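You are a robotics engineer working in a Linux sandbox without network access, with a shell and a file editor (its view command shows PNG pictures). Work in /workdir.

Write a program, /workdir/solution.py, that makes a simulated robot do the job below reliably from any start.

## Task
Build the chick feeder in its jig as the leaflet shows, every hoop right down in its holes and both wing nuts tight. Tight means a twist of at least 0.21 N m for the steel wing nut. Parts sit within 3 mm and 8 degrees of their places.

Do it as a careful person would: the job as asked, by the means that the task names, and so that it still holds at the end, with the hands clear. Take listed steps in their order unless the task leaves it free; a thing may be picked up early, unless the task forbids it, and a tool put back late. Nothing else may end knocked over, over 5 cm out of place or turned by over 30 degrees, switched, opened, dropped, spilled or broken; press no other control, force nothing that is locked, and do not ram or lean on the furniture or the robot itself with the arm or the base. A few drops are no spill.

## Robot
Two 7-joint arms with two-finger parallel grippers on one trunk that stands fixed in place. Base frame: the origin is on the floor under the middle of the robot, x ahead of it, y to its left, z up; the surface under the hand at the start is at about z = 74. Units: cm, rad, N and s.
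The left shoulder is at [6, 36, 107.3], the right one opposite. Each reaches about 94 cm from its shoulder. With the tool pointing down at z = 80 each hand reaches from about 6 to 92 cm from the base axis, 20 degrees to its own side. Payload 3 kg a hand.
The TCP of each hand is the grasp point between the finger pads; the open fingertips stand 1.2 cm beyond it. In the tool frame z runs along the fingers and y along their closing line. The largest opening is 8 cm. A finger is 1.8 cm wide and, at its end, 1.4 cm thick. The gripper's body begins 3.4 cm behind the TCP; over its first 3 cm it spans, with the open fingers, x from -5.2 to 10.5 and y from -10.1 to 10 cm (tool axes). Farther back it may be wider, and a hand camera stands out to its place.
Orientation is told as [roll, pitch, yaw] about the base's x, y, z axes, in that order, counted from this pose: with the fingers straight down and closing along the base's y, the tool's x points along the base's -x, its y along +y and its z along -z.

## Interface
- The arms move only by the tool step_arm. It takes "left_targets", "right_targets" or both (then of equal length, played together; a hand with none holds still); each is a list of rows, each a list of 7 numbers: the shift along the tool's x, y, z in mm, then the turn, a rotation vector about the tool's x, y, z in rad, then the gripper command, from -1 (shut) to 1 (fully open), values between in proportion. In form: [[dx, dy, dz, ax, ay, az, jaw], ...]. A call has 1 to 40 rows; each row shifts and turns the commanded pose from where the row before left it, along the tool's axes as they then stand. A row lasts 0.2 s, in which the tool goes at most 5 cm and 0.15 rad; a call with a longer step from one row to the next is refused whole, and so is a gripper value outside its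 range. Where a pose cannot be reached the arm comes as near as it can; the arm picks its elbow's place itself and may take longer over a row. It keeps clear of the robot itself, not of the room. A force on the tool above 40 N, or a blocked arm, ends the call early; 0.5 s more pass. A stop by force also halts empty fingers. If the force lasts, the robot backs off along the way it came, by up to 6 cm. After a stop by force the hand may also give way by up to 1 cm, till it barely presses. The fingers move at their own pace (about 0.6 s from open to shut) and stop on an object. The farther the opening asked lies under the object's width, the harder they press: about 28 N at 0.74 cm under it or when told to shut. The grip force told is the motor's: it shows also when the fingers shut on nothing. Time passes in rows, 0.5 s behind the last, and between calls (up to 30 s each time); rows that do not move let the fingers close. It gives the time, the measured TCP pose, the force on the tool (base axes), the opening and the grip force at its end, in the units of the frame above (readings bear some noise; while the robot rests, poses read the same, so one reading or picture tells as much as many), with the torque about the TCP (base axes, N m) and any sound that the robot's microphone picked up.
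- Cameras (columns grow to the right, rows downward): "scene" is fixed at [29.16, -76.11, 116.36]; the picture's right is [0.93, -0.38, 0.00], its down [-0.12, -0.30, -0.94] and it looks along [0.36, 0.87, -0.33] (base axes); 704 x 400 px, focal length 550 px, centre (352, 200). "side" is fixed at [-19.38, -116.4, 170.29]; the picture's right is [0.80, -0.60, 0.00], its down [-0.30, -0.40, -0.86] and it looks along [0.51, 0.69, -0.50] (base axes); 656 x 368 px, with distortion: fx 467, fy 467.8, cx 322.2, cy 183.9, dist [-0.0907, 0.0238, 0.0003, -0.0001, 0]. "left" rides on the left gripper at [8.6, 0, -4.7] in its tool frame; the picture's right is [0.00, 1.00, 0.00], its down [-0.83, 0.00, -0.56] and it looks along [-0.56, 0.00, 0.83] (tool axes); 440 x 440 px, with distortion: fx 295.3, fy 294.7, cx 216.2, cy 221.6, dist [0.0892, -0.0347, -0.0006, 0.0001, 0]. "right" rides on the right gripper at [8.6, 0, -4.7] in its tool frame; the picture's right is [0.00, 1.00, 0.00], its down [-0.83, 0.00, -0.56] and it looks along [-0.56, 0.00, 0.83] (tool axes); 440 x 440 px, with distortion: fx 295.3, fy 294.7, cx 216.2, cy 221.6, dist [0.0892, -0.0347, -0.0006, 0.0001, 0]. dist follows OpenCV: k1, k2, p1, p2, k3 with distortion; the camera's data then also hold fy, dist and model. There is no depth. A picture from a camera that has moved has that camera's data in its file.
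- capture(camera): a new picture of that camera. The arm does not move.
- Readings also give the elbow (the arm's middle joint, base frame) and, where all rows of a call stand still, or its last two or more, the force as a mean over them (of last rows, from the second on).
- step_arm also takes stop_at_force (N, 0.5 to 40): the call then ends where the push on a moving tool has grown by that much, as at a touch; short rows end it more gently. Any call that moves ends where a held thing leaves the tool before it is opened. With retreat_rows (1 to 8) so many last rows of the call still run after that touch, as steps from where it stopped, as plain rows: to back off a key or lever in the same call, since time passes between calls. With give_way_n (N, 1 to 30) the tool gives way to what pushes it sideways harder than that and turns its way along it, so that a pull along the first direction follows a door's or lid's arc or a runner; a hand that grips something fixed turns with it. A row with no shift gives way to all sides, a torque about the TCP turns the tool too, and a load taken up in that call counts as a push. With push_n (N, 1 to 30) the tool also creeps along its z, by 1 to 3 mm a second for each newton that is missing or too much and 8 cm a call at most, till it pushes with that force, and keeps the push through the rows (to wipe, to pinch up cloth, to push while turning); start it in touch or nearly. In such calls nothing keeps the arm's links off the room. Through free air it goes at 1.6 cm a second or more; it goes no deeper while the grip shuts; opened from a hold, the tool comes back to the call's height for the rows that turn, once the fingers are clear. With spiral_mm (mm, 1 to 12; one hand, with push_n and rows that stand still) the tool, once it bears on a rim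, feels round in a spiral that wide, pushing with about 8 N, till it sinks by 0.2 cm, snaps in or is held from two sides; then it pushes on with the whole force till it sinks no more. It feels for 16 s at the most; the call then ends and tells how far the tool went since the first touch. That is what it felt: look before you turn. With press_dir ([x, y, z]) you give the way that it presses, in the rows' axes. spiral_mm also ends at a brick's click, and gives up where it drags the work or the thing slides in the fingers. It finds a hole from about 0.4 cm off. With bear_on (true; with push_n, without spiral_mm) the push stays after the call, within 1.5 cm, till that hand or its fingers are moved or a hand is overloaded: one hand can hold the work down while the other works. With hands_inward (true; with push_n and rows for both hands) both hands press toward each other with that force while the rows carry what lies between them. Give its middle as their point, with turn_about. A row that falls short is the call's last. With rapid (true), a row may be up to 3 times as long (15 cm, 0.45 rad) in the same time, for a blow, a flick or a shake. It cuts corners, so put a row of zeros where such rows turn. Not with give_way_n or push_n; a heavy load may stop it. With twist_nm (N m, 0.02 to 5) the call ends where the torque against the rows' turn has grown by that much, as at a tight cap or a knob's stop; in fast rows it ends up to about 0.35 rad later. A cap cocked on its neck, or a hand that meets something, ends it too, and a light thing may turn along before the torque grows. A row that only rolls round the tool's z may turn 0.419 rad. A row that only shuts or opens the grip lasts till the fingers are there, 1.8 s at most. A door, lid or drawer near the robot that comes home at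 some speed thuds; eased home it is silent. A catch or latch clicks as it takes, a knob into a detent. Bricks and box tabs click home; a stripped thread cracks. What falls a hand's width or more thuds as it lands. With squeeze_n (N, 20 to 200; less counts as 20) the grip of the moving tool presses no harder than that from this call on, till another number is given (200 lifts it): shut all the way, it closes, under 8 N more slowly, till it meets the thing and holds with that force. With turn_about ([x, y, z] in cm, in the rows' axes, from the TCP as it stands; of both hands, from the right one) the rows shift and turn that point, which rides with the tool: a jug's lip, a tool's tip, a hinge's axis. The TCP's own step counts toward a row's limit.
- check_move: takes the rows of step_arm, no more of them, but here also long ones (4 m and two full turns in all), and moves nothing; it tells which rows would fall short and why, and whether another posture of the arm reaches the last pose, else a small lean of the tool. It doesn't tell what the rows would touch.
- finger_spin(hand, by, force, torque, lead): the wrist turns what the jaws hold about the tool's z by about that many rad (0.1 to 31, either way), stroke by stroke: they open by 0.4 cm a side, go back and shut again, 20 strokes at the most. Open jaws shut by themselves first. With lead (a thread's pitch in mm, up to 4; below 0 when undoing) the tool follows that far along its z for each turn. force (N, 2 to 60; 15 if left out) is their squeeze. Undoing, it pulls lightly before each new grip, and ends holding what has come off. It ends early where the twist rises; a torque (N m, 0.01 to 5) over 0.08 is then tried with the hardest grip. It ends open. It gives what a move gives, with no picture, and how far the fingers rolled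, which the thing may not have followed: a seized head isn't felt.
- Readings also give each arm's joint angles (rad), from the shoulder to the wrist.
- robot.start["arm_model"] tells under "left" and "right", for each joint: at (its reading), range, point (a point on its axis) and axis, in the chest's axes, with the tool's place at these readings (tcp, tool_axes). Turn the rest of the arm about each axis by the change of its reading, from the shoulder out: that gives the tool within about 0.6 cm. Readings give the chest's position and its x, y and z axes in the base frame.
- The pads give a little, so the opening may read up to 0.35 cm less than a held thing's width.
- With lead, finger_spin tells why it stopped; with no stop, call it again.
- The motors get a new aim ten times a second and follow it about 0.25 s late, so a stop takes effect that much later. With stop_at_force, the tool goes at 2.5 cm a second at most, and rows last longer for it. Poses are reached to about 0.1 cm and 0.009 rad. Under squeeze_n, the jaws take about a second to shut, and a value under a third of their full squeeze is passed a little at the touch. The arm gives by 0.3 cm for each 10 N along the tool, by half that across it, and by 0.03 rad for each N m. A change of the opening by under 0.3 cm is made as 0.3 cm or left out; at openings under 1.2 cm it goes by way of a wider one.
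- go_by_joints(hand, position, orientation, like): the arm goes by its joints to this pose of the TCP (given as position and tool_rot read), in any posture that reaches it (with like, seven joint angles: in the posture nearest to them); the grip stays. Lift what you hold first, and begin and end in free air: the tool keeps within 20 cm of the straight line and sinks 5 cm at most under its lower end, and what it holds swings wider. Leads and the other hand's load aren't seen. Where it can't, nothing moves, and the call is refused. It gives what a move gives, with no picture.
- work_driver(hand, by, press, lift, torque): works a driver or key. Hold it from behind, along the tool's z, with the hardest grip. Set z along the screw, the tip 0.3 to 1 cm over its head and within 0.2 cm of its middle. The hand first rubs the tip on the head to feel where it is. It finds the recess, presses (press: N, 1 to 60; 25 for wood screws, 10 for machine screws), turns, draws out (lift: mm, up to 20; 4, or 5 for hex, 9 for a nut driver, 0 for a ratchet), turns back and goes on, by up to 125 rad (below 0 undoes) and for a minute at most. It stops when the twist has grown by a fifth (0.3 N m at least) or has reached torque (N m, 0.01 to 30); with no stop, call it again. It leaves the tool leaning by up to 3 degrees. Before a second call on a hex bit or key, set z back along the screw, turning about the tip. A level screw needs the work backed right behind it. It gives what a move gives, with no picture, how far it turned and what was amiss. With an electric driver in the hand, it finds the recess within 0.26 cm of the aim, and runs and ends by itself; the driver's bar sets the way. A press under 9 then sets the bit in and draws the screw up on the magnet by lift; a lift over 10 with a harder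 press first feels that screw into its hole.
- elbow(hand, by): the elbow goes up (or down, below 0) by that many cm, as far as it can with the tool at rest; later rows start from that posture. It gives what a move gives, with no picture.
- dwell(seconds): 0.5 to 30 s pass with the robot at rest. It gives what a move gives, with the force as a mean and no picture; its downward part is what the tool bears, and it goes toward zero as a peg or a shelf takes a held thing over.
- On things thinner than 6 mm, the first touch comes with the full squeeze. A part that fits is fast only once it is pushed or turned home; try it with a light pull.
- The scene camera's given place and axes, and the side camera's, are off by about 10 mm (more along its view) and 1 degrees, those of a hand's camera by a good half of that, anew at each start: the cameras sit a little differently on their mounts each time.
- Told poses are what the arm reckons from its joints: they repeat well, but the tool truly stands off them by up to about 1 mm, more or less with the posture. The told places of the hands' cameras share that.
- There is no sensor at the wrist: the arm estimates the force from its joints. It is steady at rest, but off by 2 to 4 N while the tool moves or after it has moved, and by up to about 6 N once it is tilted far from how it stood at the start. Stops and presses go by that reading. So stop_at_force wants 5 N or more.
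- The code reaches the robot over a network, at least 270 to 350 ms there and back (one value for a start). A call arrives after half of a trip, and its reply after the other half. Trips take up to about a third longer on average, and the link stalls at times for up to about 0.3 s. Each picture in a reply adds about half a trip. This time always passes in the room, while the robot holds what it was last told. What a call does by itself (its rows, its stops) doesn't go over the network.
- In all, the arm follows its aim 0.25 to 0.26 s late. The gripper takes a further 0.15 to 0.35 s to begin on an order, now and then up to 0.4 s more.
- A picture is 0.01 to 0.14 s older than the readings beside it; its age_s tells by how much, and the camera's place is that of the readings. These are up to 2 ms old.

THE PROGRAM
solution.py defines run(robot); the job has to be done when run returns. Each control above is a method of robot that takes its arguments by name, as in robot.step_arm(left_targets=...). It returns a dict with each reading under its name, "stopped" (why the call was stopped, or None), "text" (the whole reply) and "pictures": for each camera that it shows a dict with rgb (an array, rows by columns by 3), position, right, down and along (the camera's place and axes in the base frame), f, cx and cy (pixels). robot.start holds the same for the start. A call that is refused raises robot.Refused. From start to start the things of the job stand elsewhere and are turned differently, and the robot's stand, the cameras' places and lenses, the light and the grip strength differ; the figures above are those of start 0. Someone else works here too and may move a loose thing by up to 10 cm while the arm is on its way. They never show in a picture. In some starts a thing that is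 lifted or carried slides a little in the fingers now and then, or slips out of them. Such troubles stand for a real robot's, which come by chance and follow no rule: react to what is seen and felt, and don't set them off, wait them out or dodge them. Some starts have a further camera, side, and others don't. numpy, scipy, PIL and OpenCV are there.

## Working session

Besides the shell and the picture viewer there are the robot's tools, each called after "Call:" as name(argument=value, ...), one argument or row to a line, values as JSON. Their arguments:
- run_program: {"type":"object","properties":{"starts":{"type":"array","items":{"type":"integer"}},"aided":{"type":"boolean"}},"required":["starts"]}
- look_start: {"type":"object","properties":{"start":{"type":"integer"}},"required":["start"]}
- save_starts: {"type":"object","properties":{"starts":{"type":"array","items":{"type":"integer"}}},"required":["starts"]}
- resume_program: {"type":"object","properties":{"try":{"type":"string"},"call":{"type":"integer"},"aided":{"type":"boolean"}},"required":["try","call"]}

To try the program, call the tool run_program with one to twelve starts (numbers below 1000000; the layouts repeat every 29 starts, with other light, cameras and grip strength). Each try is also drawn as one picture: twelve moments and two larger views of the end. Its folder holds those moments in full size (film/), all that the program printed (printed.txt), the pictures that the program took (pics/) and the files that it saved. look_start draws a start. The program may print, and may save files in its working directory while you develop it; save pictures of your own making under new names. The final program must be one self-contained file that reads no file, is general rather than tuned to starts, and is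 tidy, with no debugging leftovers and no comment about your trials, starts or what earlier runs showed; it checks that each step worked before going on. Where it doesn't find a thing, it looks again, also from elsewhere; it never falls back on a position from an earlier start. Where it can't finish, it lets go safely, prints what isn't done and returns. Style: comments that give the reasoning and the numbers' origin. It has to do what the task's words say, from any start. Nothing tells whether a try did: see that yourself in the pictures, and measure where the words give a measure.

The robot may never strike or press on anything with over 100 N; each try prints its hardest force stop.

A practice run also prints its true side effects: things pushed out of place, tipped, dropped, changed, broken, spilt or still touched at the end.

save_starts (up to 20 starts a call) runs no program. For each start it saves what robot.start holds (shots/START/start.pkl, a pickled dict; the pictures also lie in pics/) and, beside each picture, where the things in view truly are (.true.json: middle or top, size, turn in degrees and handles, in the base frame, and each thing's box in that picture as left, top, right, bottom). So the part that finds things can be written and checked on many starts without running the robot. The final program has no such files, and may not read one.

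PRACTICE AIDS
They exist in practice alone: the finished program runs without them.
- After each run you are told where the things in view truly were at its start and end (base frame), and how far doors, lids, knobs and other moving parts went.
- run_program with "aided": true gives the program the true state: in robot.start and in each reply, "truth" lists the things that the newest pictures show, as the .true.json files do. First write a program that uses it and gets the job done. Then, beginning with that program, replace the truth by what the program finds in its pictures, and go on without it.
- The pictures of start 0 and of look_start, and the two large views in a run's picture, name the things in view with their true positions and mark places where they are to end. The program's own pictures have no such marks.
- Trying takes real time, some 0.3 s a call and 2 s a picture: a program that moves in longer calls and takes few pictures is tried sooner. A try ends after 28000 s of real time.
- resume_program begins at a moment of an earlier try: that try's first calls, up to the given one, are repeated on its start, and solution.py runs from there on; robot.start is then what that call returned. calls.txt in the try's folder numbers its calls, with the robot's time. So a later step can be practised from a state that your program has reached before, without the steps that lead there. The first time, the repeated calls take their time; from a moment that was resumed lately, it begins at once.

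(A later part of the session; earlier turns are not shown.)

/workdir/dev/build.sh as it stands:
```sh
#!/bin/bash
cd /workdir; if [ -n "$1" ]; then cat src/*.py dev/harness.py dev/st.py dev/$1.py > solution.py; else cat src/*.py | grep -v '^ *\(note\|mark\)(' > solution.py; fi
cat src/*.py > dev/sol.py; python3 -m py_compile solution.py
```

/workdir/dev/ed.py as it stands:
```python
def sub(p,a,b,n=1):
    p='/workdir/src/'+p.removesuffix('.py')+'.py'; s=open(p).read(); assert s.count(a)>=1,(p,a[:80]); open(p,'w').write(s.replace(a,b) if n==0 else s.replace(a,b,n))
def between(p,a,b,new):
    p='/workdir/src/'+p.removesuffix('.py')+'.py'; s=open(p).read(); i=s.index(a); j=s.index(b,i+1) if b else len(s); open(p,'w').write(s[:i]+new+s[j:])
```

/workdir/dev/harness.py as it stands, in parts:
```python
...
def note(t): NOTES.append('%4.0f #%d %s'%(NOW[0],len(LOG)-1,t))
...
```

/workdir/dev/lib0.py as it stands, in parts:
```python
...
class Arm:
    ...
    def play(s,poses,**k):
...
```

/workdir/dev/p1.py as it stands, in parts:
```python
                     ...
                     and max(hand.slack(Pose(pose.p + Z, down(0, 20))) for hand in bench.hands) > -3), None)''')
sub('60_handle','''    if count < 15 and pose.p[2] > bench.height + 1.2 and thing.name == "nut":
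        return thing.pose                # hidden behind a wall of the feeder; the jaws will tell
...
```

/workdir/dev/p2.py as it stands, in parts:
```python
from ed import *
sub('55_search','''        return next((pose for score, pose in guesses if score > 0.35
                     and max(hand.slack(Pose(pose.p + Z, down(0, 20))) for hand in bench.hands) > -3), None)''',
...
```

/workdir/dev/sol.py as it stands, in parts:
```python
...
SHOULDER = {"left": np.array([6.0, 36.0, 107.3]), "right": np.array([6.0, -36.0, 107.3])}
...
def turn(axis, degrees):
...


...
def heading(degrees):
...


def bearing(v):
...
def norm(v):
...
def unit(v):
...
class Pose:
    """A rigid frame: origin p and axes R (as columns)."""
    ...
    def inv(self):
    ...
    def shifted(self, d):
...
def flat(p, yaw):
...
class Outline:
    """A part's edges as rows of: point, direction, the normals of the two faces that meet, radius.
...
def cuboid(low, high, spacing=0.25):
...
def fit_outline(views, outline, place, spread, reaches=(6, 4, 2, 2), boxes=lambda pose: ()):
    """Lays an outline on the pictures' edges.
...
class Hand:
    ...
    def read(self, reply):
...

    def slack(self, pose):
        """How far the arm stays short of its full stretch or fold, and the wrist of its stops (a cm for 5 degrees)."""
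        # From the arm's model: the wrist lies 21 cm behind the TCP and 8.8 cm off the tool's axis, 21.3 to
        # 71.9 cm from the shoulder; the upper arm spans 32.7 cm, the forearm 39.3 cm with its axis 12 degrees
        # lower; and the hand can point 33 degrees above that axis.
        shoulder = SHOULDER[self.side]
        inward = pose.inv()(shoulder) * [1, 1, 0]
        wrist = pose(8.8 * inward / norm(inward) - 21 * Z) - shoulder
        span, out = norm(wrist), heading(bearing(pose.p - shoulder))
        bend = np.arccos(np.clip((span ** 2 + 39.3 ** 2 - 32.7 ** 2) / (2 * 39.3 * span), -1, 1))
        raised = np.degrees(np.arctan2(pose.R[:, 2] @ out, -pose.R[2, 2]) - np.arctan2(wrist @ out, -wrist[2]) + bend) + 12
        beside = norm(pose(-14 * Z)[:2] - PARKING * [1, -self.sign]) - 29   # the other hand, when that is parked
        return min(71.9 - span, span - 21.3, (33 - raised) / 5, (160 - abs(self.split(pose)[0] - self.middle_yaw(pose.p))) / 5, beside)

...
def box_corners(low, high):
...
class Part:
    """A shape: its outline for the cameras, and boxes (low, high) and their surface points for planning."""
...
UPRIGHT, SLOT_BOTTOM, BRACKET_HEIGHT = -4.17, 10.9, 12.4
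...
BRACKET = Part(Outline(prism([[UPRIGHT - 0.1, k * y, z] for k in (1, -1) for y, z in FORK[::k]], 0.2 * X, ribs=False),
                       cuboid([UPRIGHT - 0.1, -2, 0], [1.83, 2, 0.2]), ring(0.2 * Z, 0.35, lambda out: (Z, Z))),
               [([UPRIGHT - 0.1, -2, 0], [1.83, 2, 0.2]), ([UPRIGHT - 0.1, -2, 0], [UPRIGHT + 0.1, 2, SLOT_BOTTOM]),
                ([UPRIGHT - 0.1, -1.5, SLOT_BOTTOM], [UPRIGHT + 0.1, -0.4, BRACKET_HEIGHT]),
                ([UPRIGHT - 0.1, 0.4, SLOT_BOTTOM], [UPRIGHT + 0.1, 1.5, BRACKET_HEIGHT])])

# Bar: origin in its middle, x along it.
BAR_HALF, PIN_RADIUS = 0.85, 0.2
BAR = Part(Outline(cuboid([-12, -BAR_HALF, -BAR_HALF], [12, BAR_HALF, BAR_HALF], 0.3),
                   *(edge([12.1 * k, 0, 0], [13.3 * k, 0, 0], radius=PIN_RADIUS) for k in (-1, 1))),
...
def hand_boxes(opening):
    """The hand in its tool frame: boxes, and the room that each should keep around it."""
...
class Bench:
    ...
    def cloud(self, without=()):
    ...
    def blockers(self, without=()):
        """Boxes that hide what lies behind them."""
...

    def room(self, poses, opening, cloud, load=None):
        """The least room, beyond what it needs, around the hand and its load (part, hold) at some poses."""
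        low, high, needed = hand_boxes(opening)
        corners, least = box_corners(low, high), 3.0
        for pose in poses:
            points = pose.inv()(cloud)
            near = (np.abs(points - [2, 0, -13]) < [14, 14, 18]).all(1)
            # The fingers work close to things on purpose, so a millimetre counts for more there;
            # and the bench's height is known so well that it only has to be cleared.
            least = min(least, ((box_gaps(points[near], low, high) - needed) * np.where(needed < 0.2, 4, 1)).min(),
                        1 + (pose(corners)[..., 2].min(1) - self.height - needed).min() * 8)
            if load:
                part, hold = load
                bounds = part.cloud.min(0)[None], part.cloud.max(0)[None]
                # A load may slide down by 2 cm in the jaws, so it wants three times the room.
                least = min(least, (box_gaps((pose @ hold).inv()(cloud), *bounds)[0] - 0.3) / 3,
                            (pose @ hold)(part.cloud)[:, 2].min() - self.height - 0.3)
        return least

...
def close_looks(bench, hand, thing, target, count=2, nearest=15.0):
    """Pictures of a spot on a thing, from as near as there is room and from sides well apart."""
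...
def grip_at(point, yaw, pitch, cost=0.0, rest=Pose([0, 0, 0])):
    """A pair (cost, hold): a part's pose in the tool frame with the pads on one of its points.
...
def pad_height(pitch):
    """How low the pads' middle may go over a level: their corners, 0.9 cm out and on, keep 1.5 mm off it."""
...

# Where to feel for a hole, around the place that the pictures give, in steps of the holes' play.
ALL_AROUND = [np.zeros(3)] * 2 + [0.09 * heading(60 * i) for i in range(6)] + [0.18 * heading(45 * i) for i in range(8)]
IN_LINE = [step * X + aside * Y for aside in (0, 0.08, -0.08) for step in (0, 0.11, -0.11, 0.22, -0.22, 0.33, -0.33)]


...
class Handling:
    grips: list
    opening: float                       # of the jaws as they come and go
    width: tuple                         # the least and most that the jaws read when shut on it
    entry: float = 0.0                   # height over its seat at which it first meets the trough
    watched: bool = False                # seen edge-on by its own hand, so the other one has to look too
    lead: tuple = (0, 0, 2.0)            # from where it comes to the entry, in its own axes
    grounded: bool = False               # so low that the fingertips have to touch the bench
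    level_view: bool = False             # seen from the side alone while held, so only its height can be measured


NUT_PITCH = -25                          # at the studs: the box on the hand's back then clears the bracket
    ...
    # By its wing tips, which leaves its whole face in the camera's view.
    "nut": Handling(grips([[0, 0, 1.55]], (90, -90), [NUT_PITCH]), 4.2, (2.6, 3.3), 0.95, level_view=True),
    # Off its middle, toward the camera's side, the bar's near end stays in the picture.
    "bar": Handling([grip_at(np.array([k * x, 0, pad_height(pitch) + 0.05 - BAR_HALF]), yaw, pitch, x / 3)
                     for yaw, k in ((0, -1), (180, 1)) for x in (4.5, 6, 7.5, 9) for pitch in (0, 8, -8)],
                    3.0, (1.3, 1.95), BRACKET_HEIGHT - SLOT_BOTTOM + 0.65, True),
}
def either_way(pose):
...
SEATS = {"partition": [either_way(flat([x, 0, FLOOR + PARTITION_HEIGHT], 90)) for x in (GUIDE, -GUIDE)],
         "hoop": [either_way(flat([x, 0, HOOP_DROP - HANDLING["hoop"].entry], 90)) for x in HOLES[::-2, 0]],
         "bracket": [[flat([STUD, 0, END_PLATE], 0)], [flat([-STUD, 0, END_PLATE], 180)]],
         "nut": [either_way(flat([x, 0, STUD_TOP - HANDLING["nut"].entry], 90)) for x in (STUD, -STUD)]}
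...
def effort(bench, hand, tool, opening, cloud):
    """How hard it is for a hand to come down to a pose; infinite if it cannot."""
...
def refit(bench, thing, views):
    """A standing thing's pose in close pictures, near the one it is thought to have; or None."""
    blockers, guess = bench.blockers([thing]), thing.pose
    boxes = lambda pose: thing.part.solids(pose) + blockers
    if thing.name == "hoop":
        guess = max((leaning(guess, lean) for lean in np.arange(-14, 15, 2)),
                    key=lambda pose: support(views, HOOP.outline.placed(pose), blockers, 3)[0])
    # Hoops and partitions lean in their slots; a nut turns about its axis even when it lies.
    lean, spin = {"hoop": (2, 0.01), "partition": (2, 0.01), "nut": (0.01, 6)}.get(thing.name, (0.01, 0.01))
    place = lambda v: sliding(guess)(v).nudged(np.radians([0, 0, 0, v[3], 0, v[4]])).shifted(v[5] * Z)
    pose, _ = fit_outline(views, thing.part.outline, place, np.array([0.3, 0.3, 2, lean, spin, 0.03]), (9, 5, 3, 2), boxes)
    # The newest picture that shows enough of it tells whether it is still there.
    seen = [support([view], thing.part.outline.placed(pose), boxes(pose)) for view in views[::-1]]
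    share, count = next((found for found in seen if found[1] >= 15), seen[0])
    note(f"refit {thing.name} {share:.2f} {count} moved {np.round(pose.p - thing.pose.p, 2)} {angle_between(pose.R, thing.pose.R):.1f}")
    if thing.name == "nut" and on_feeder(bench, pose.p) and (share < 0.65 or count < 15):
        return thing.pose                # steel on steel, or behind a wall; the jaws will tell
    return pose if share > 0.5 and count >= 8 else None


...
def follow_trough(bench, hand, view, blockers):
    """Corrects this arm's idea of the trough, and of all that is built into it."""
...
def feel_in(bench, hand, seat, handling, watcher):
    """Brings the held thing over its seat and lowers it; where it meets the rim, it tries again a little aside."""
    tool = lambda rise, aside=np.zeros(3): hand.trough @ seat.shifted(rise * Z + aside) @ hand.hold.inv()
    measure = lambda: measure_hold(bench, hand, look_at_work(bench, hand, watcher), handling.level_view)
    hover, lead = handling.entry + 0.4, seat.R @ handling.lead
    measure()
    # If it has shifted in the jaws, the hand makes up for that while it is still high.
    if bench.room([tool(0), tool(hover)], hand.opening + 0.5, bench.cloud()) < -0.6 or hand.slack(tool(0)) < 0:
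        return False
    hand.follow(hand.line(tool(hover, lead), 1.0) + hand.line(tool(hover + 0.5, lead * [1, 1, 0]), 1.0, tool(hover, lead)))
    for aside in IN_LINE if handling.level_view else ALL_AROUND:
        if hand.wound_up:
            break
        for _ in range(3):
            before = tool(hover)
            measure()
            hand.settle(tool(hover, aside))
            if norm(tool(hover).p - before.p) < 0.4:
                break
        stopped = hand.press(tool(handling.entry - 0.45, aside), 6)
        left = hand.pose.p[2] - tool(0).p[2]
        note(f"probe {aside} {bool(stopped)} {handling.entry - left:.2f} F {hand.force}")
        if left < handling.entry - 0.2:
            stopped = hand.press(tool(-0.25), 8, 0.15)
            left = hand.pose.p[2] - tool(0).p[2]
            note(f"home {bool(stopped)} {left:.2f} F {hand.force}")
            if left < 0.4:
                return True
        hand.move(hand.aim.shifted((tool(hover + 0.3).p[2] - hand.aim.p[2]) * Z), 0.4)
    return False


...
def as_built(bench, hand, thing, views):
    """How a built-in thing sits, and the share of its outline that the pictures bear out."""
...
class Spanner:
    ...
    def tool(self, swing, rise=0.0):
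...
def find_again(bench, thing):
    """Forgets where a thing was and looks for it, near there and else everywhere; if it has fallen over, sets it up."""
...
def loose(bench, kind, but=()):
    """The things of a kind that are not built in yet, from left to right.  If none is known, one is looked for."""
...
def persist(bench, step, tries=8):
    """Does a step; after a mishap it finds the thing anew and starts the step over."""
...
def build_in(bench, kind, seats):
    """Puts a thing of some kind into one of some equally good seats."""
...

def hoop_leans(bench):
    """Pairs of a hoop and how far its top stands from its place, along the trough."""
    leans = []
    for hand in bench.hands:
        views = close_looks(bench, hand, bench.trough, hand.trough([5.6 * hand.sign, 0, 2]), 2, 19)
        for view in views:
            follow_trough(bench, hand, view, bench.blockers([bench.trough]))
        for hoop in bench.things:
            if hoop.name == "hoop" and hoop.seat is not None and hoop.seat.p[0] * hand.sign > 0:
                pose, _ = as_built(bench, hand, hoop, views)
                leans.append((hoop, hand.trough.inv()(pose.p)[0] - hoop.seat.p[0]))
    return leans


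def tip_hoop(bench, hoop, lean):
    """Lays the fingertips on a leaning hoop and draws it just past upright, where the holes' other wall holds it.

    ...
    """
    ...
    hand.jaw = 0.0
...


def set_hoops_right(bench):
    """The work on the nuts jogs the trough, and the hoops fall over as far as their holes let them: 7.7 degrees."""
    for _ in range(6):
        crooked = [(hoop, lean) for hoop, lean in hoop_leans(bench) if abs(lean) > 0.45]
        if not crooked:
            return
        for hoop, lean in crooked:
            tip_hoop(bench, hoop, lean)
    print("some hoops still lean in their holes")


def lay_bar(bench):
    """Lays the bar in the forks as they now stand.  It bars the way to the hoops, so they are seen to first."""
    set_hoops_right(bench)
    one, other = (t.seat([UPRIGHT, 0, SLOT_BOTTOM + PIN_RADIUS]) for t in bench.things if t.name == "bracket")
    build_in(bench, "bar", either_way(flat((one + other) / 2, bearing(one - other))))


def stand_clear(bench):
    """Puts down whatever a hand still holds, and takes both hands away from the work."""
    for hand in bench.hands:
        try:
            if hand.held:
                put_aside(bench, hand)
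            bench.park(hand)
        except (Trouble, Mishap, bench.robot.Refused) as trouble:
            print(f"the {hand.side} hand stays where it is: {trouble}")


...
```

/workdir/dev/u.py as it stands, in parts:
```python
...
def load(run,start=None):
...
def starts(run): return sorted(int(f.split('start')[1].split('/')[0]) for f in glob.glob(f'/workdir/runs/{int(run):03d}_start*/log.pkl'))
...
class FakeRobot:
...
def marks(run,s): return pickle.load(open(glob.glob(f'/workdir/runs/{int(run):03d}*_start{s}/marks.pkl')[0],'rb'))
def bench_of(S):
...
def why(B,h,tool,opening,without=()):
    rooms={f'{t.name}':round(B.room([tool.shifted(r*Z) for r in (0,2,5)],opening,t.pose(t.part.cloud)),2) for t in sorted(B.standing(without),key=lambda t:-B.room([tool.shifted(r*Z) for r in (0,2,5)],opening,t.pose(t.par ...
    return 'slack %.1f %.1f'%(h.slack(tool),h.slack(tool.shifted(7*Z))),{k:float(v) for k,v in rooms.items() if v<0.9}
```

```bash
cd /workdir; awk '$1>=204 && $1<=222' runs/041_start170/trace.txt | cut -c1-150;  cd dev; python - <<'E'
from u import *
L=load(41,170)
for i in (43,44,45,46,55,56,57): print(i,L[i]['t'],L[i]['p'],L[i]['q'])
names={}
for l in L:
    for t in l['truth'] or []: names[t['name']]=(t['centre'],t['size'])
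for k,v in names.items(): print(k,v)
print(FakeRobot.start['arm_model']['right'])
E
grep -l "forearm\|blocked" ../runs/0[34]*/notes.txt
```

```text
 205.1 r [ 62.71 -34.01  82.29] [  0.2   5.  -90.4] o7.97 F[ 2.  -0.1  1. ] M[-0.09  0.24  0.12] travel<close_looks<study_nut<stand_up
 211.6 r [ 61.04 -38.97  82.11] [ -0.2 -24.9  -8. ] o4.18 F[ 1.3 -0.2  0.3] M[-0.12 -0.04  0.22] travel<take<pick<stand_up
 213.3 r [ 61.99 -33.07  79.09] [ -0.1 -25.1  -8.4] o4.18 F[ 3.3 -1.4  0.2] M[0.12 0.13 0.16] travel<take<pick<stand_up
 215.0 r [ 62.11 -33.08  79.07] [ -0.1 -25.1  -8.9] o4.18 F[ 2.3  0.6 -0.1] M[0.   0.04 0.05] move<take<pick<stand_up
 217.2 r [ 62.53 -33.    77.49] [  0.2 -25.9  -9. ] o4.18 F[ 3.3  0.2 -0.5] M[-0.12  0.17  0.13] move<take<pick<stand_up
 218.3 r [ 61.9  -33.1   78.91] [  0.  -24.7  -8.3] o4.18 F[ 1.8  2.4 -3.1] M[-0.24 -0.06  0.04] move<take<pick<stand_up
 220.8 r [ 63.12 -41.05 101.59] [ 0.  25.8  0.1] o7.97 F[-1.4  0.8 -0.9] M[-0.2  -0.1   0.05] travel<overview<look_around<nut_places
43 201.3 [ 63.47 -33.08  82.35] [-0.106  0.506  0.155  2.051 -0.122  0.682  0.131]
44 205.1 [ 62.71 -34.01  82.29] [ 0.08   0.461 -0.052  2.152  0.218  0.534  1.424]
45 211.6 [ 61.04 -38.97  82.11] [ 0.122  0.457 -0.278  2.407 -0.625 -0.176  0.677]
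46 213.3 [ 61.99 -33.07  79.09] [ 0.363  0.572 -0.377  2.358 -0.501 -0.215  0.745]
55 249.2 [ 61.08 -38.99  82.07] [ 0.124  0.466 -0.304  2.382 -0.775 -0.178  0.815]
56 250.9 [ 62.01 -33.1   79.07] [ 0.368  0.579 -0.408  2.337 -0.651 -0.211  0.883]
57 256.1 [ 62.05 -33.04  75.79] [ 0.401  0.689 -0.433  2.3   -0.606 -0.281  0.887]
trough partition ([64.1, -1.3, 78.1], [0.2, 5.4, 4.8])
wire hoop ([64.2, -16.6, 80.9], [0.4, 7.4, 5.8])
fork bracket ([64.1, -22.2, 81.7], [6.1, 4.0, 12.4])
red spinner bar ([64.0, -6.8, 86.5], [26.8, 1.7, 1.7])
steel wing nut ([64.1, -23.5, 76.7], [3.1, 1.4, 2.0])
feeder trough ([64.1, -6.9, 77.3], [38.0, 10.0, 4.2])
partition block ([53.0, 20.2, 75.0], [8.0, 7.0, 2.0])
hoop block ([76.1, 7.5, 74.9], [26.0, 9.5, 1.8])
rusty burner ([66.5, -65.0, 75.9], [3.4, 3.4, 3.8])
feeder leaflet ([97.9, -7.5, 87.3], [42.0, 19.3, 26.5])
{'at': [0.29182, -0.22096, 0.12723, 2.26509, 0.03299, 1.09746, 0.40212], 'range': [[-2.86234, 2.86234], [-1.72788, 1.72788], [-2.86234, 2.86234], [0.10472, 3.03687], [-2.86234, 2.86234], [-0.57596, 3.12414], [-3.64774, 2.07694]], 'point': [[6.0, -36.0, 0.0], [6.0, -36.0, 0.0], [-0.63, -37.99, 30.83], [6.71, -34.69, 32.63], [41.51, -19.63, 22.4], [41.51, -19.63, 22.4], [49.6, -16.19, 11.69]], 'axis': [[0.0, 0.0, 1.0], [-0.2877, 0.9577, 0.0], [-0.2099, -0.0631, 0.9757], [-0.4039, 0.9144, -0.0278], [0.8186, 0.3477, -0.4572], [-0.3902, 0.9207, 0.0016], [-0.002, 0.0009, -1.0]], 'slides': [False, False, False, False, False, False, False], 'tcp': [49.58, -16.18, 1.69], 'tool_axes': [[-1.0, 0.0013, 0.002], [0.0013, 1.0, 0.0009], [-0.002, 0.0009, -1.0]]}
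../runs/041_start170/notes.txt
```

View /workdir/runs/041_start170/film.png

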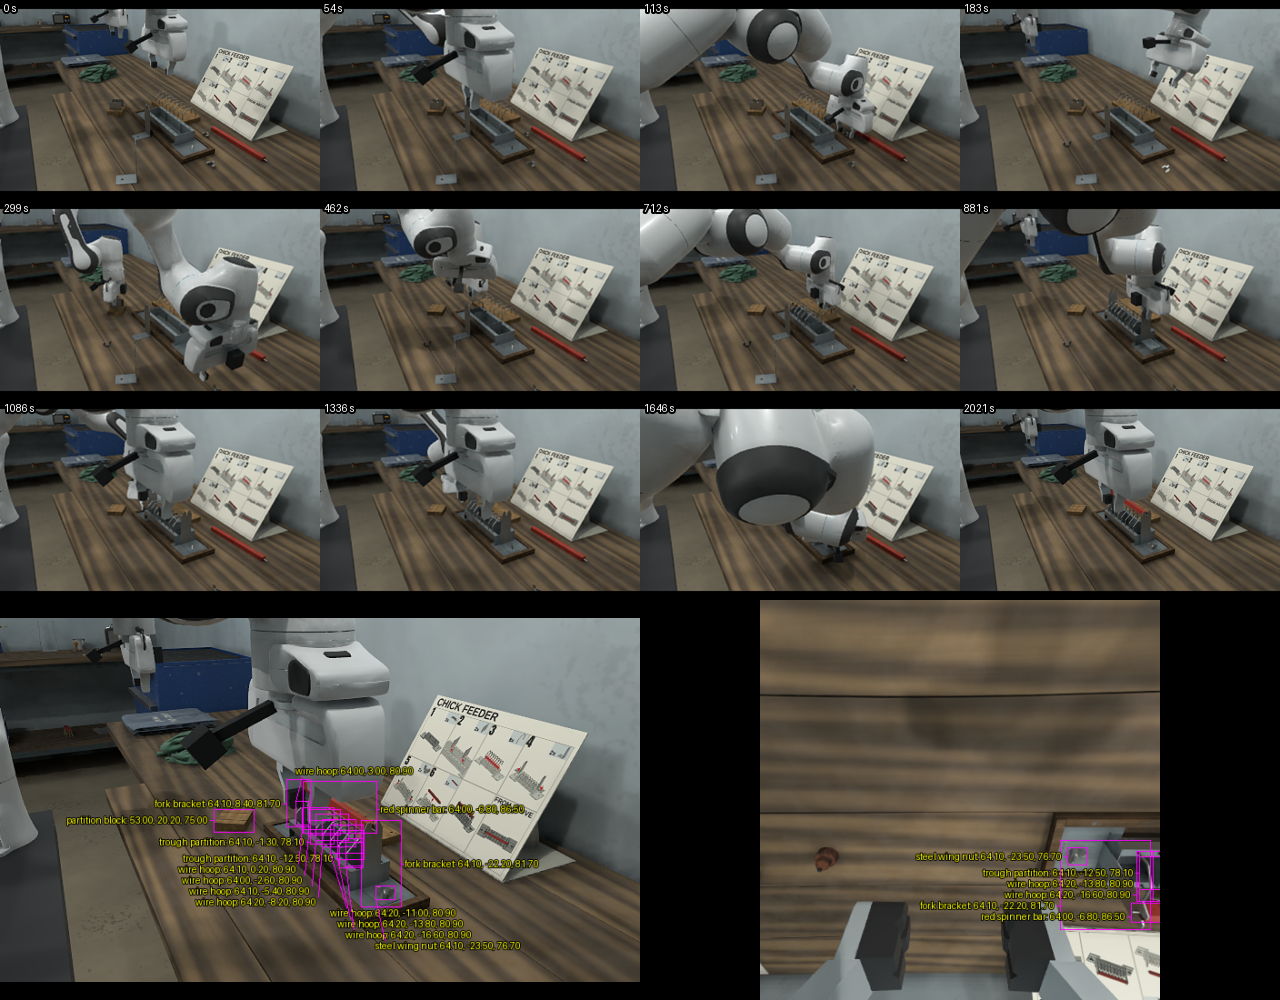

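```bash
cd /workdir/dev; python - <<'E'
from u import *
L=load(41,170); A=FakeRobot.start['arm_model']['right']
def fk(q):
    P=[np.array(p,float)+[0,0,107.3] for p in A['point']]+[np.array(A['tcp'])+[0,0,107.3]]; ax=[np.array(a) for a in A['axis']]
    for j in range(7):
        R=Rotation.from_rotvec(ax[j]*(q[j]-A['at'][j])).as_matrix()
        for k in range(j+1,8): P[k]=P[j]+R@(P[k]-P[j])
        for k in range(j+1,7): ax[k]=R@ax[k]
    return P,ax
for i,dz in ((46,-1.6),(57,-0.4)):
    P,ax=fk(L[i]['q']); w=P[4]+[0,0,dz]
    br=[t for l in L[i-8:i+8] for t in l['truth'] if 'bracket' in t['name'] and t['centre'][0]<45]; print(br[0]['centre'],br[-1]['centre'],br[-1]['yaw'])
    B=bench_of([m for m in marks(41,170) if m['t']<L[i]['t']][-1]); b=min((t for t in B.things if t.name=='bracket'),key=lambda t:t.pose.p[0])
    c=b.pose(BRACKET.cloud); F=np.array([ax[4],ax[5],np.cross(ax[4],ax[5])]); d=(c-w)@F.T; k=norm(d).argmin()
    print(P[7],L[i]['p'],'wrist',w,'nearest',c[k],'in link (along,axis6,across)',d[k],norm(d[k]),ax[5])
    top=c[:,2]>86; print(d[top][::3])
E
grep -h "plan bracket" ../runs/041_start170/notes.txt
```

```text
[39.6, -25.7, 80.2] [39.6, -25.6, 80.2] 159.0
[ 62.036 -33.005  79.183] [ 61.99 -33.07  79.09] wrist [ 46.66  -36.774  93.562] nearest [ 41.697 -28.224  86.386] in link (along,axis6,across) [ 4.018 11.534 -0.235] 12.215897622258497 [-0.5    0.816 -0.289]
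[[ 3.781 13.262  2.206]
 [ 3.765 13.098  1.645]
 [ 3.931 12.167  0.66 ]
 [ 3.915 12.004  0.099]]
[39.6, -25.6, 80.2] [39.5, -25.5, 80.2] 158.0
[ 62.05  -33.051  75.834] [ 62.05 -33.04  75.79] wrist [ 47.396 -37.759  91.836] nearest [ 41.697 -28.224  86.386] in link (along,axis6,across) [ 1.554 12.161  1.671] 12.373343524220026 [-0.602  0.728 -0.328]
[[ 1.092 13.532  4.299]
 [ 1.119 13.446  3.721]
 [ 1.385 12.664  2.635]
 [ 1.411 12.578  2.056]]
 806 #153 plan bracket ('right', np.float64(2.4), array([ 38.3, -25.3,  74. ]))
 852 #159 plan bracket ('right', np.float64(3.9), array([52.1, -5.2, 74. ]))
```

```bash
cd /workdir/dev; cat > p3.py <<'E'
from ed import *
import re
sub('30_hand','''    def slack(self, pose):
        """How far the arm stays short of its full stretch or fold, and the wrist of its stops (a cm for 5 degrees)."""
        # From the arm's model: the wrist lies 21 cm behind the TCP and 8.8 cm off the tool's axis, 21.3 to
        # 71.9 cm from the shoulder; the upper arm spans 32.7 cm, the forearm 39.3 cm with its axis 12 degrees
        # lower; and the hand can point 33 degrees above that axis.
        shoulder = SHOULDER[self.side]
        inward = pose.inv()(shoulder) * [1, 1, 0]
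        wrist = pose(8.8 * inward / norm(inward) - 21 * Z) - shoulder
''','''    def wrist(self, pose):
        """From the arm's model: it lies 21 cm behind the TCP and 8.8 cm off the tool's axis, toward the shoulder."""
        return pose(8.8 * unit(pose.inv()(SHOULDER[self.side]) * [1, 1, 0]) - 21 * Z)

    def forearm_room(self, pose, cloud):
        """The room around the forearm's end, which bulges out by 12.5 cm to the left of the wrist and may dip by 20 degrees."""
        wrist, left = self.wrist(pose), heading(bearing(pose.p - SHOULDER[self.side]) + 90)
        return min(norm(cloud - wrist).min(initial=99) - 6, norm(cloud - wrist - 8 * left).min(initial=99) - 7)

    def slack(self, pose):
        """How far the arm stays short of its full stretch or fold, and the wrist of its stops (a cm for 5 degrees)."""
        # From the arm's model: the wrist keeps 21.3 to 71.9 cm from the shoulder; the upper arm spans 32.7 cm,
        # the forearm 39.3 cm with its axis 12 degrees lower; and the hand can point 33 degrees above that axis.
        shoulder = SHOULDER[self.side]
        wrist = self.wrist(pose) - shoulder
''')
sub('50_bench','''    def room(self, poses, opening, cloud, load=None):
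        """The least room, beyond what it needs, around the hand and its load (part, hold) at some poses."""
        low, high, needed = hand_boxes(opening)
        corners, least = box_corners(low, high), 3.0
''','''    def room(self, hand, poses, opening, cloud, load=None):
        """The least room, beyond what it needs, around a hand and its load (part, hold) at some poses."""
        low, high, needed = hand_boxes(opening)
        corners, tall, least = box_corners(low, high), cloud[cloud[:, 2] > self.height + 5], 3.0
''')
sub('50_bench','''                        1 + (pose(corners)[..., 2].min(1) - self.height - needed).min() * 8)''','''                        1 + (pose(corners)[..., 2].min(1) - self.height - needed).min() * 8, hand.forearm_room(pose, tall))''')
for f in ('50_bench','55_search','60_handle','70_nuts','75_recover','90_run','40_trough'):
    p='/workdir/src/%s.py'%f; s=open(p).read(); s=re.sub(r'(self|bench)\.room\(',r'\1.room(hand, ',s); open(p,'w').write(s)
sub('60_handle','bench.room(hand, [pose], 8, cloud) > 0.2','bench.room(other, [pose], 8, cloud) > 0.2')
sub('60_handle','bench.room(hand, [other.aim], 8, cloud)','bench.room(other, [other.aim], 8, cloud)')
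# bar
sub('35_parts','''# Bar: origin in its middle, x along it.
BAR_HALF, PIN_RADIUS = 0.85, 0.2
BAR = Part(Outline(cuboid([-12, -BAR_HALF, -BAR_HALF], [12, BAR_HALF, BAR_HALF], 0.3),''','''# Bar: origin in its middle, x along it.
BAR_HALF, PIN_RADIUS = 0.85, 0.2
BAR = Part(Outline(cuboid([-12.06, -0.84, -0.84], [12.06, 0.84, 0.84], 0.3),''')
sub('60_handle','''# Where to feel for a hole, around the place that the pictures give, in steps of the holes' play.
ALL_AROUND = [np.zeros(3)] * 2 + [0.09 * heading(60 * i) for i in range(6)] + [0.18 * heading(45 * i) for i in range(8)]
IN_LINE = [step * X + aside * Y for aside in (0, 0.08, -0.08) for step in (0, 0.11, -0.11, 0.22, -0.22, 0.33, -0.33)]
''','''# Where to feel for a seat, around the place that the pictures give, in steps of its play; x is toward the camera.
ALL_AROUND = (np.zeros(3),) * 2 + (*(0.09 * heading(60 * i) for i in range(6)), *(0.18 * heading(45 * i) for i in range(8)))


def in_line(*steps):
    return tuple(step * X + aside * Y for aside in (0, 0.08, -0.08) for step in steps)
''')
sub('60_handle','''    level_view: bool = False             # seen from the side alone while held, so only its height can be measured
''','''    level_view: bool = False             # seen from the side alone while held, so only its height can be measured
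    search: tuple = ALL_AROUND
''')
sub('60_handle','''4.2, (2.6, 3.3), 0.95, level_view=True),''','''4.2, (2.6, 3.3), 0.95, level_view=True,
                    search=in_line(0, 0.11, -0.11, 0.22, -0.22, 0.33, -0.33)),''')
sub('60_handle','''    # Off its middle, toward the camera's side, the bar's near end stays in the picture.''','''    # Off its middle, toward the camera's side, the bar's near end stays in the picture.  It has 2.5 mm of play
    # lengthwise; if it has to catch on a fork, then better at that end, where the hand feels it.''')
sub('60_handle','''BRACKET_HEIGHT - SLOT_BOTTOM + 0.65, True),''','''BRACKET_HEIGHT - SLOT_BOTTOM + 0.65, True, search=in_line(0.06, 0.22, -0.12, 0.38)),''')
sub('60_handle','''    tool = lambda rise, aside=np.zeros(3): hand.trough @ seat.shifted(rise * Z + aside) @ hand.hold.inv()
''','''    tool = lambda rise, aside=0: hand.trough @ seat.shifted(rise * Z + aside) @ hand.hold.inv()
''')
sub('60_handle','''    for aside in IN_LINE if handling.level_view else ALL_AROUND:
''','''    for aside in handling.search @ turn(Z, tool(0).yaw - hand.trough.yaw).T:
''')
sub('60_handle','''            if left < 0.4:
                return True
''','''            if left < 0.4 and hand.held.part is BAR:
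                measure()                # caught at its far end, it swings about the pads with hardly any force
                left = max((hand.pose @ hand.hold)(12 * k * X)[2] for k in (-1, 1)) - hand.trough(seat.p)[2]
                note(f"    ends {left:.2f}")
            if left < 0.4:
                return True
''')
sub('60_handle','''    pose, _ = fit_outline(views, thing.part.outline, place, np.array([0.3, 0.3, 2, lean, spin, 0.03]), (9, 5, 3, 2), boxes)
''','''    pose, overall = fit_outline(views, thing.part.outline, place, np.array([0.3, 0.3, 2, lean, spin, 0.03]), (9, 5, 3, 2), boxes)
    if thing.part is BAR and overall < 0.85:
        return None                      # shifted lengthwise, it still bears out most of its outline
''')
between('90_run','def hoop_leans','def tip_hoop','''def crooked_hoops(bench):
    """Pairs of a hoop that has fallen over in its holes and how far its top stands from its place, along the trough."""
    leans = []
    for hand in bench.hands:
        views = close_looks(bench, hand, bench.trough, hand.trough([5.6 * hand.sign, 0, 2]), 2, 19)
        for view in views:
            follow_trough(bench, hand, view, bench.blockers([bench.trough]))
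        for hoop in bench.things:
            if hoop.name == "hoop" and hoop.seat is not None and hoop.seat.p[0] * hand.sign > 0:
                pose, _ = as_built(bench, hand, hoop, views)
                leans.append((hoop, hand.trough.inv()(pose.p)[0] - hoop.seat.p[0]))
    return [(hoop, lean) for hoop, lean in leans if abs(lean) > 0.45]


''')
between('90_run','def set_hoops_right','def stand_clear','''def set_hoops_right(bench):
    """The work on the nuts jogs the trough, and the hoops fall over as far as their holes let them: 7.7 degrees."""
    for _ in range(6):
        crooked = crooked_hoops(bench)
        if not crooked:
            return
        for hoop, lean in crooked:
            tip_hoop(bench, hoop, lean)


def lay_bar(bench):
    """Lays the bar in the forks as they now stand.  It bars the way to the hoops, so they are seen to first."""
    one, other = (t.seat([UPRIGHT, 0, SLOT_BOTTOM + PIN_RADIUS]) for t in bench.things if t.name == "bracket")
    seats = either_way(flat((one + other) / 2, bearing(one - other)))
    for again in (False, True, True):
        if again:                        # laying it has jogged a hoop over, so it goes back onto the bench
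            bar = next(t for t in bench.things if t.name == "bar")
            bar.seat = None
            find_again(bench, bar)
        set_hoops_right(bench)
        persist(bench, lambda: build_in(bench, "bar", seats))
        if not crooked_hoops(bench):
            return
    print("some hoops still lean as far as their holes let them")


''')
E
python p3.py; grep -n "\.room(" ../src/*.py | cut -c1-170; ./build.sh e20; python -c "import sol"; sed -i 's/B.room(\[/B.room(h,[/g' u.py
```

```text
../src/50_bench.py:89:        wanted = min(1.0, self.room(hand, [hand.aim, goal], opening, cloud, load) - 0.05)
../src/50_bench.py:94:            if back == rise == 0 and self.room(hand, hand.swing(goal), opening, cloud, load) > 2:
../src/50_bench.py:99:            merit = min(self.room(hand, sum(halves, []), opening, cloud, load) - wanted, 0,
../src/50_bench.py:102:                merit -= 0.1 * want(self.room(hand, legs[1], opening, cloud, load), 1)
../src/55_search.py:166:                and bench.room(hand, [pose], 8, cloud) > 0.8):
../src/60_handle.py:91:    room = bench.room(hand, [tool.shifted(rise * way_out(tool)) for rise in (0, 2, 5)], opening, cloud)
../src/60_handle.py:177:                 key=lambda pose: min(bench.room(hand, [pose], hand.jaw, cloud), 1.2) - 0.5 * off(pose), default=tool)
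../src/60_handle.py:178:    if near and bench.room(hand, [around], hand.jaw, cloud) < 0:
../src/60_handle.py:196:    aside = max(sides, key=lambda pose: min(hand.slack(pose), bench.room(hand, [pose], hand.jaw, cloud), 1.5))
../src/60_handle.py:345:    usable = [pose for pose in poses if other.slack(pose) > 2 and bench.room(other, [pose], 8, cloud) > 0.2]
../src/60_handle.py:349:    if norm(pose.p - other.aim.p) > 4 or bench.room(other, [other.aim], 8, cloud) < -0.5:
../src/60_handle.py:426:    if bench.room(hand, [tool(0), tool(hover)], hand.opening + 0.5, bench.cloud()) < -0.6 or hand.slack(tool(0)) < 0:
```

```bash
cd /workdir/dev; cat > t22.py <<'E'
from u import *
N=[]; sol.note=lambda t:N.append(t)
rest=Pose([0,0,.08],turn(X,90))
for s in starts(41):
    M=marks(41,s); out=[]
    for n in (0,1):
        S=[m for m in M if m['label']=='step' and sum(t[4] is not None for t in m['things'])==1+n][-1]; B=bench_of(S)
        t=loose(B,'partition')[0]; cloud=B.cloud([t])
        for pitch in (-25,-28):
            hold=grip_at(np.array([0,1.25,pad_height(pitch)]),90,pitch,0,rest)[1]
            E=[(effort(B,h,B.trough.pose@seat.shifted(2.2*Z)@hold.inv(),6.8,cloud),h.side[0],i,h.slack(B.trough.pose@seat.shifted(2.2*Z)@hold.inv())) for h in B.hands for i,seat in enumerate(SEATS['partition'][n])]
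            out.append(' '.join('%s%d:%.0f(%.1f)'%(h,i,e,sl) for e,h,i,sl in E if sl>0))
        out.append('bench %.1f'%B.room(B.left,[flat([45,10,B.height],0)@rest@hold.inv()],6.8,cloud[:1]))
    print(s,np.round(B.trough.pose.p[:2]),' | '.join(out[1:3]+out[4:5]))
E
python t22.py
```

```text
160 [59.  3.] l0:2(6.6) | bench -1.7 | r1:6(2.3)
161 [59. -7.] r1:5(1.4) | bench -1.7 | r0:inf(0.5) r1:5(9.2)
162 [59. -7.] r1:4(1.5) | bench -1.7 | r0:inf(0.5) r1:5(9.3)
163 [59. -2.] l0:3(3.0) | bench -1.7 | r1:5(5.9)
164 [59. -2.] l0:3(3.1) | bench -1.7 | r1:5(6.0)
165 [64.  3.] l0:inf(3.0) l1:inf(0.2) | bench -1.7 | 
166 [64. -2.]  | bench -1.7 | r0:inf(0.1) r1:6(2.4)
167 [ 59. -12.] r1:1(5.1) | bench -1.7 | r0:inf(1.4) r1:5(12.4)
168 [ 59. -12.] r1:1(5.1) | bench -1.7 | r0:inf(1.5) r1:5(12.5)
169 [59. -7.] r1:4(1.6) | bench -1.7 | r0:inf(0.5) r1:5(9.3)
170 [64. -7.]  | bench -1.7 | r0:6(0.9) r1:inf(5.3)
171 [59.  3.] l0:inf(6.6) | bench -1.7 | r1:inf(2.2)
```

```bash
cd /workdir && ls && wc -l src/*.py dev/harness.py dev/e20.py && cat dev/build.sh && cat src/90_run.py
```

```text
__pycache__
dev
pics
runs
shots
solution.py
src
src_v1
src_v2
src_v3
src_v4
src_v5
src_v6
src_v7
start0
   121 src/10_base.py
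   131 src/20_view.py
   144 src/25_edges.py
   165 src/30_hand.py
   144 src/35_parts.py
   129 src/40_trough.py
   132 src/50_bench.py
   228 src/55_search.py
   160 src/57_lost.py
   529 src/60_handle.py
   284 src/70_nuts.py
   165 src/75_recover.py
   125 src/90_run.py
    60 dev/harness.py
    29 dev/e20.py
  2546 total
#!/bin/bash
cd /workdir; if [ -n "$1" ]; then cat src/*.py dev/harness.py dev/st.py dev/$1.py > solution.py; else cat src/*.py | grep -v '^ *\(note\|mark\)(' > solution.py; fi
cat src/*.py > dev/sol.py; python3 -m py_compile solution.py

# ------------------------------------------------------------------- the job

def prepare(bench):
    """Calibrates both cameras and finds every part."""
    trough = None
    for hand in bench.hands:
        hand.move(Pose(at_height(hand.aim.p, max(hand.aim.p[2], BENCH + 26)), hand.aim.R))
    for hand in (bench.right, bench.left):
        other = bench.other(hand)
        other.follow(other.swing(bench.parking(other)))
        calibrate(hand, trough or find_trough(hand))
        trough = hand.trough
    bench.height = (bench.left.trough.p[2] + bench.right.trough.p[2]) / 2 - RIM
    bench.trough = bench.add("trough", TROUGH, trough)
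    bench.trough.seat = Pose([0, 0, 0])
    survey(bench, ["leaflet", "rack", "block", "bar", "bracket", "bracket", "nut", "nut"])


def build_in(bench, kind, seats):
    """Puts a thing of some kind into one of some equally good seats."""
    # Hoops go from left to right on the bench as on the trough, so each arm works on its own side.
    things, handling = loose(bench, kind)[:1 if kind == "hoop" else None], HANDLING[kind]
    choice = plan_seating(bench, things, seats)
    if choice is None and (kind == "bar" and draw_out(bench, things[0]) or make_room(bench, things[0])):
        choice = plan_seating(bench, things, seats)
    if choice is None:
        raise Mishap(things[0], "is out of the hands' reach")
    hand, thing, hold, seat = choice
    pick(bench, hand, thing, hold, handling)
    insert(bench, hand, seat, handling)
    above = hand.aim

    def look():
        if norm(hand.aim.p - above.p) > 1:
            bench.travel(hand, above)
        return look_at_work(bench, hand, watch_from(bench, hand, thing, seat) if handling.watched else None)

    if not make_sure(bench, hand, thing, look):
        thing.seat = None
        raise Mishap(thing, "is not in its place")


def crooked_hoops(bench):
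    """Pairs of a hoop that has fallen over in its holes and how far its top stands from its place, along the trough."""
    leans = []
    for hand in bench.hands:
        views = close_looks(bench, hand, bench.trough, hand.trough([5.6 * hand.sign, 0, 2]), 2, 19)
        for view in views:
            follow_trough(bench, hand, view, bench.blockers([bench.trough]))
        for hoop in bench.things:
            if hoop.name == "hoop" and hoop.seat is not None and hoop.seat.p[0] * hand.sign > 0:
                pose, _ = as_built(bench, hand, hoop, views)
                leans.append((hoop, hand.trough.inv()(pose.p)[0] - hoop.seat.p[0]))
    return [(hoop, lean) for hoop, lean in leans if abs(lean) > 0.45]


def tip_hoop(bench, hoop, lean):
    """Lays the fingertips on a leaning hoop and draws it just past upright, where the holes' other wall holds it.

    Shutting the jaws on it would jog the trough and fell the others.
    """
    # Its top stands 6.5 mm off when it has fallen over, and at most 1 mm on the far side once it is upright.
    start = 0.65 * np.sign(lean)
    touch = hoop.seat.p + [start - 0.3 * np.sign(hoop.seat.p[0]), 0, 0.15 + FINGERTIP]
    cloud = bench.cloud([hoop])
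    hand, tool = min(((hand, hand.trough @ Pose(touch, down(yaw))) for hand in bench.hands for yaw in (0, 180)),
                     key=lambda way: effort(bench, *way, 0, cloud[cloud[:, 2] > hoop.top + 0.5]) + norm(way[0].aim.p - way[1].p) / 20)
    hand.jaw = 0.0
    drag(bench, hand, tool, hand.trough.R[:, 0] * (-0.22 * np.sign(lean) - start), 0.16)


def set_hoops_right(bench):
    """The work on the nuts jogs the trough, and the hoops fall over as far as their holes let them: 7.7 degrees."""
    for _ in range(6):
        crooked = crooked_hoops(bench)
        if not crooked:
            return
        for hoop, lean in crooked:
            tip_hoop(bench, hoop, lean)


def lay_bar(bench):
    """Lays the bar in the forks as they now stand.  It bars the way to the hoops, so they are seen to first."""
    one, other = (t.seat([UPRIGHT, 0, SLOT_BOTTOM + PIN_RADIUS]) for t in bench.things if t.name == "bracket")
    seats = either_way(flat((one + other) / 2, bearing(one - other)))
    for again in (False, True, True):
        if again:                        # laying it has jogged a hoop over, so it goes back onto the bench
            bar = next(t for t in bench.things if t.name == "bar")
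            bar.seat = None
            find_again(bench, bar)
        set_hoops_right(bench)
        persist(bench, lambda: build_in(bench, "bar", seats))
        if not crooked_hoops(bench):
            return
    print("some hoops still lean as far as their holes let them")


def stand_clear(bench):
    """Puts down whatever a hand still holds, and takes both hands away from the work."""
    for hand in bench.hands:
        try:
            if hand.held:
                put_aside(bench, hand)
            bench.park(hand)
        except (Trouble, Mishap, bench.robot.Refused) as trouble:
            print(f"the {hand.side} hand stays where it is: {trouble}")


def run(robot):
    bench = Bench(robot)
    steps = [("finding the parts", prepare, ()), ("standing the wing nuts up", stand_nuts_up, ())]
    for kind in ("partition", "hoop", "bracket"):
        steps += [(f"{kind} {i + 1}", build_in, (kind, seats)) for i, seats in enumerate(SEATS[kind])]
    steps += [(f"{hand.side} wing nut", screw_on, (hand, seats)) for hand, seats in zip(bench.hands, SEATS["nut"])]
    steps += [("spinner bar", lay_bar, ())]
    try:
        while steps:
            _, step, arguments = steps[0]
            persist(bench, lambda: step(bench, *arguments))
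            del steps[0]
        print("the chick feeder is built")
    except (Trouble, robot.Refused) as trouble:
        print(f"{trouble}.  Not done: {', '.join(name for name, _, _ in steps)}")
    stand_clear(bench)
```

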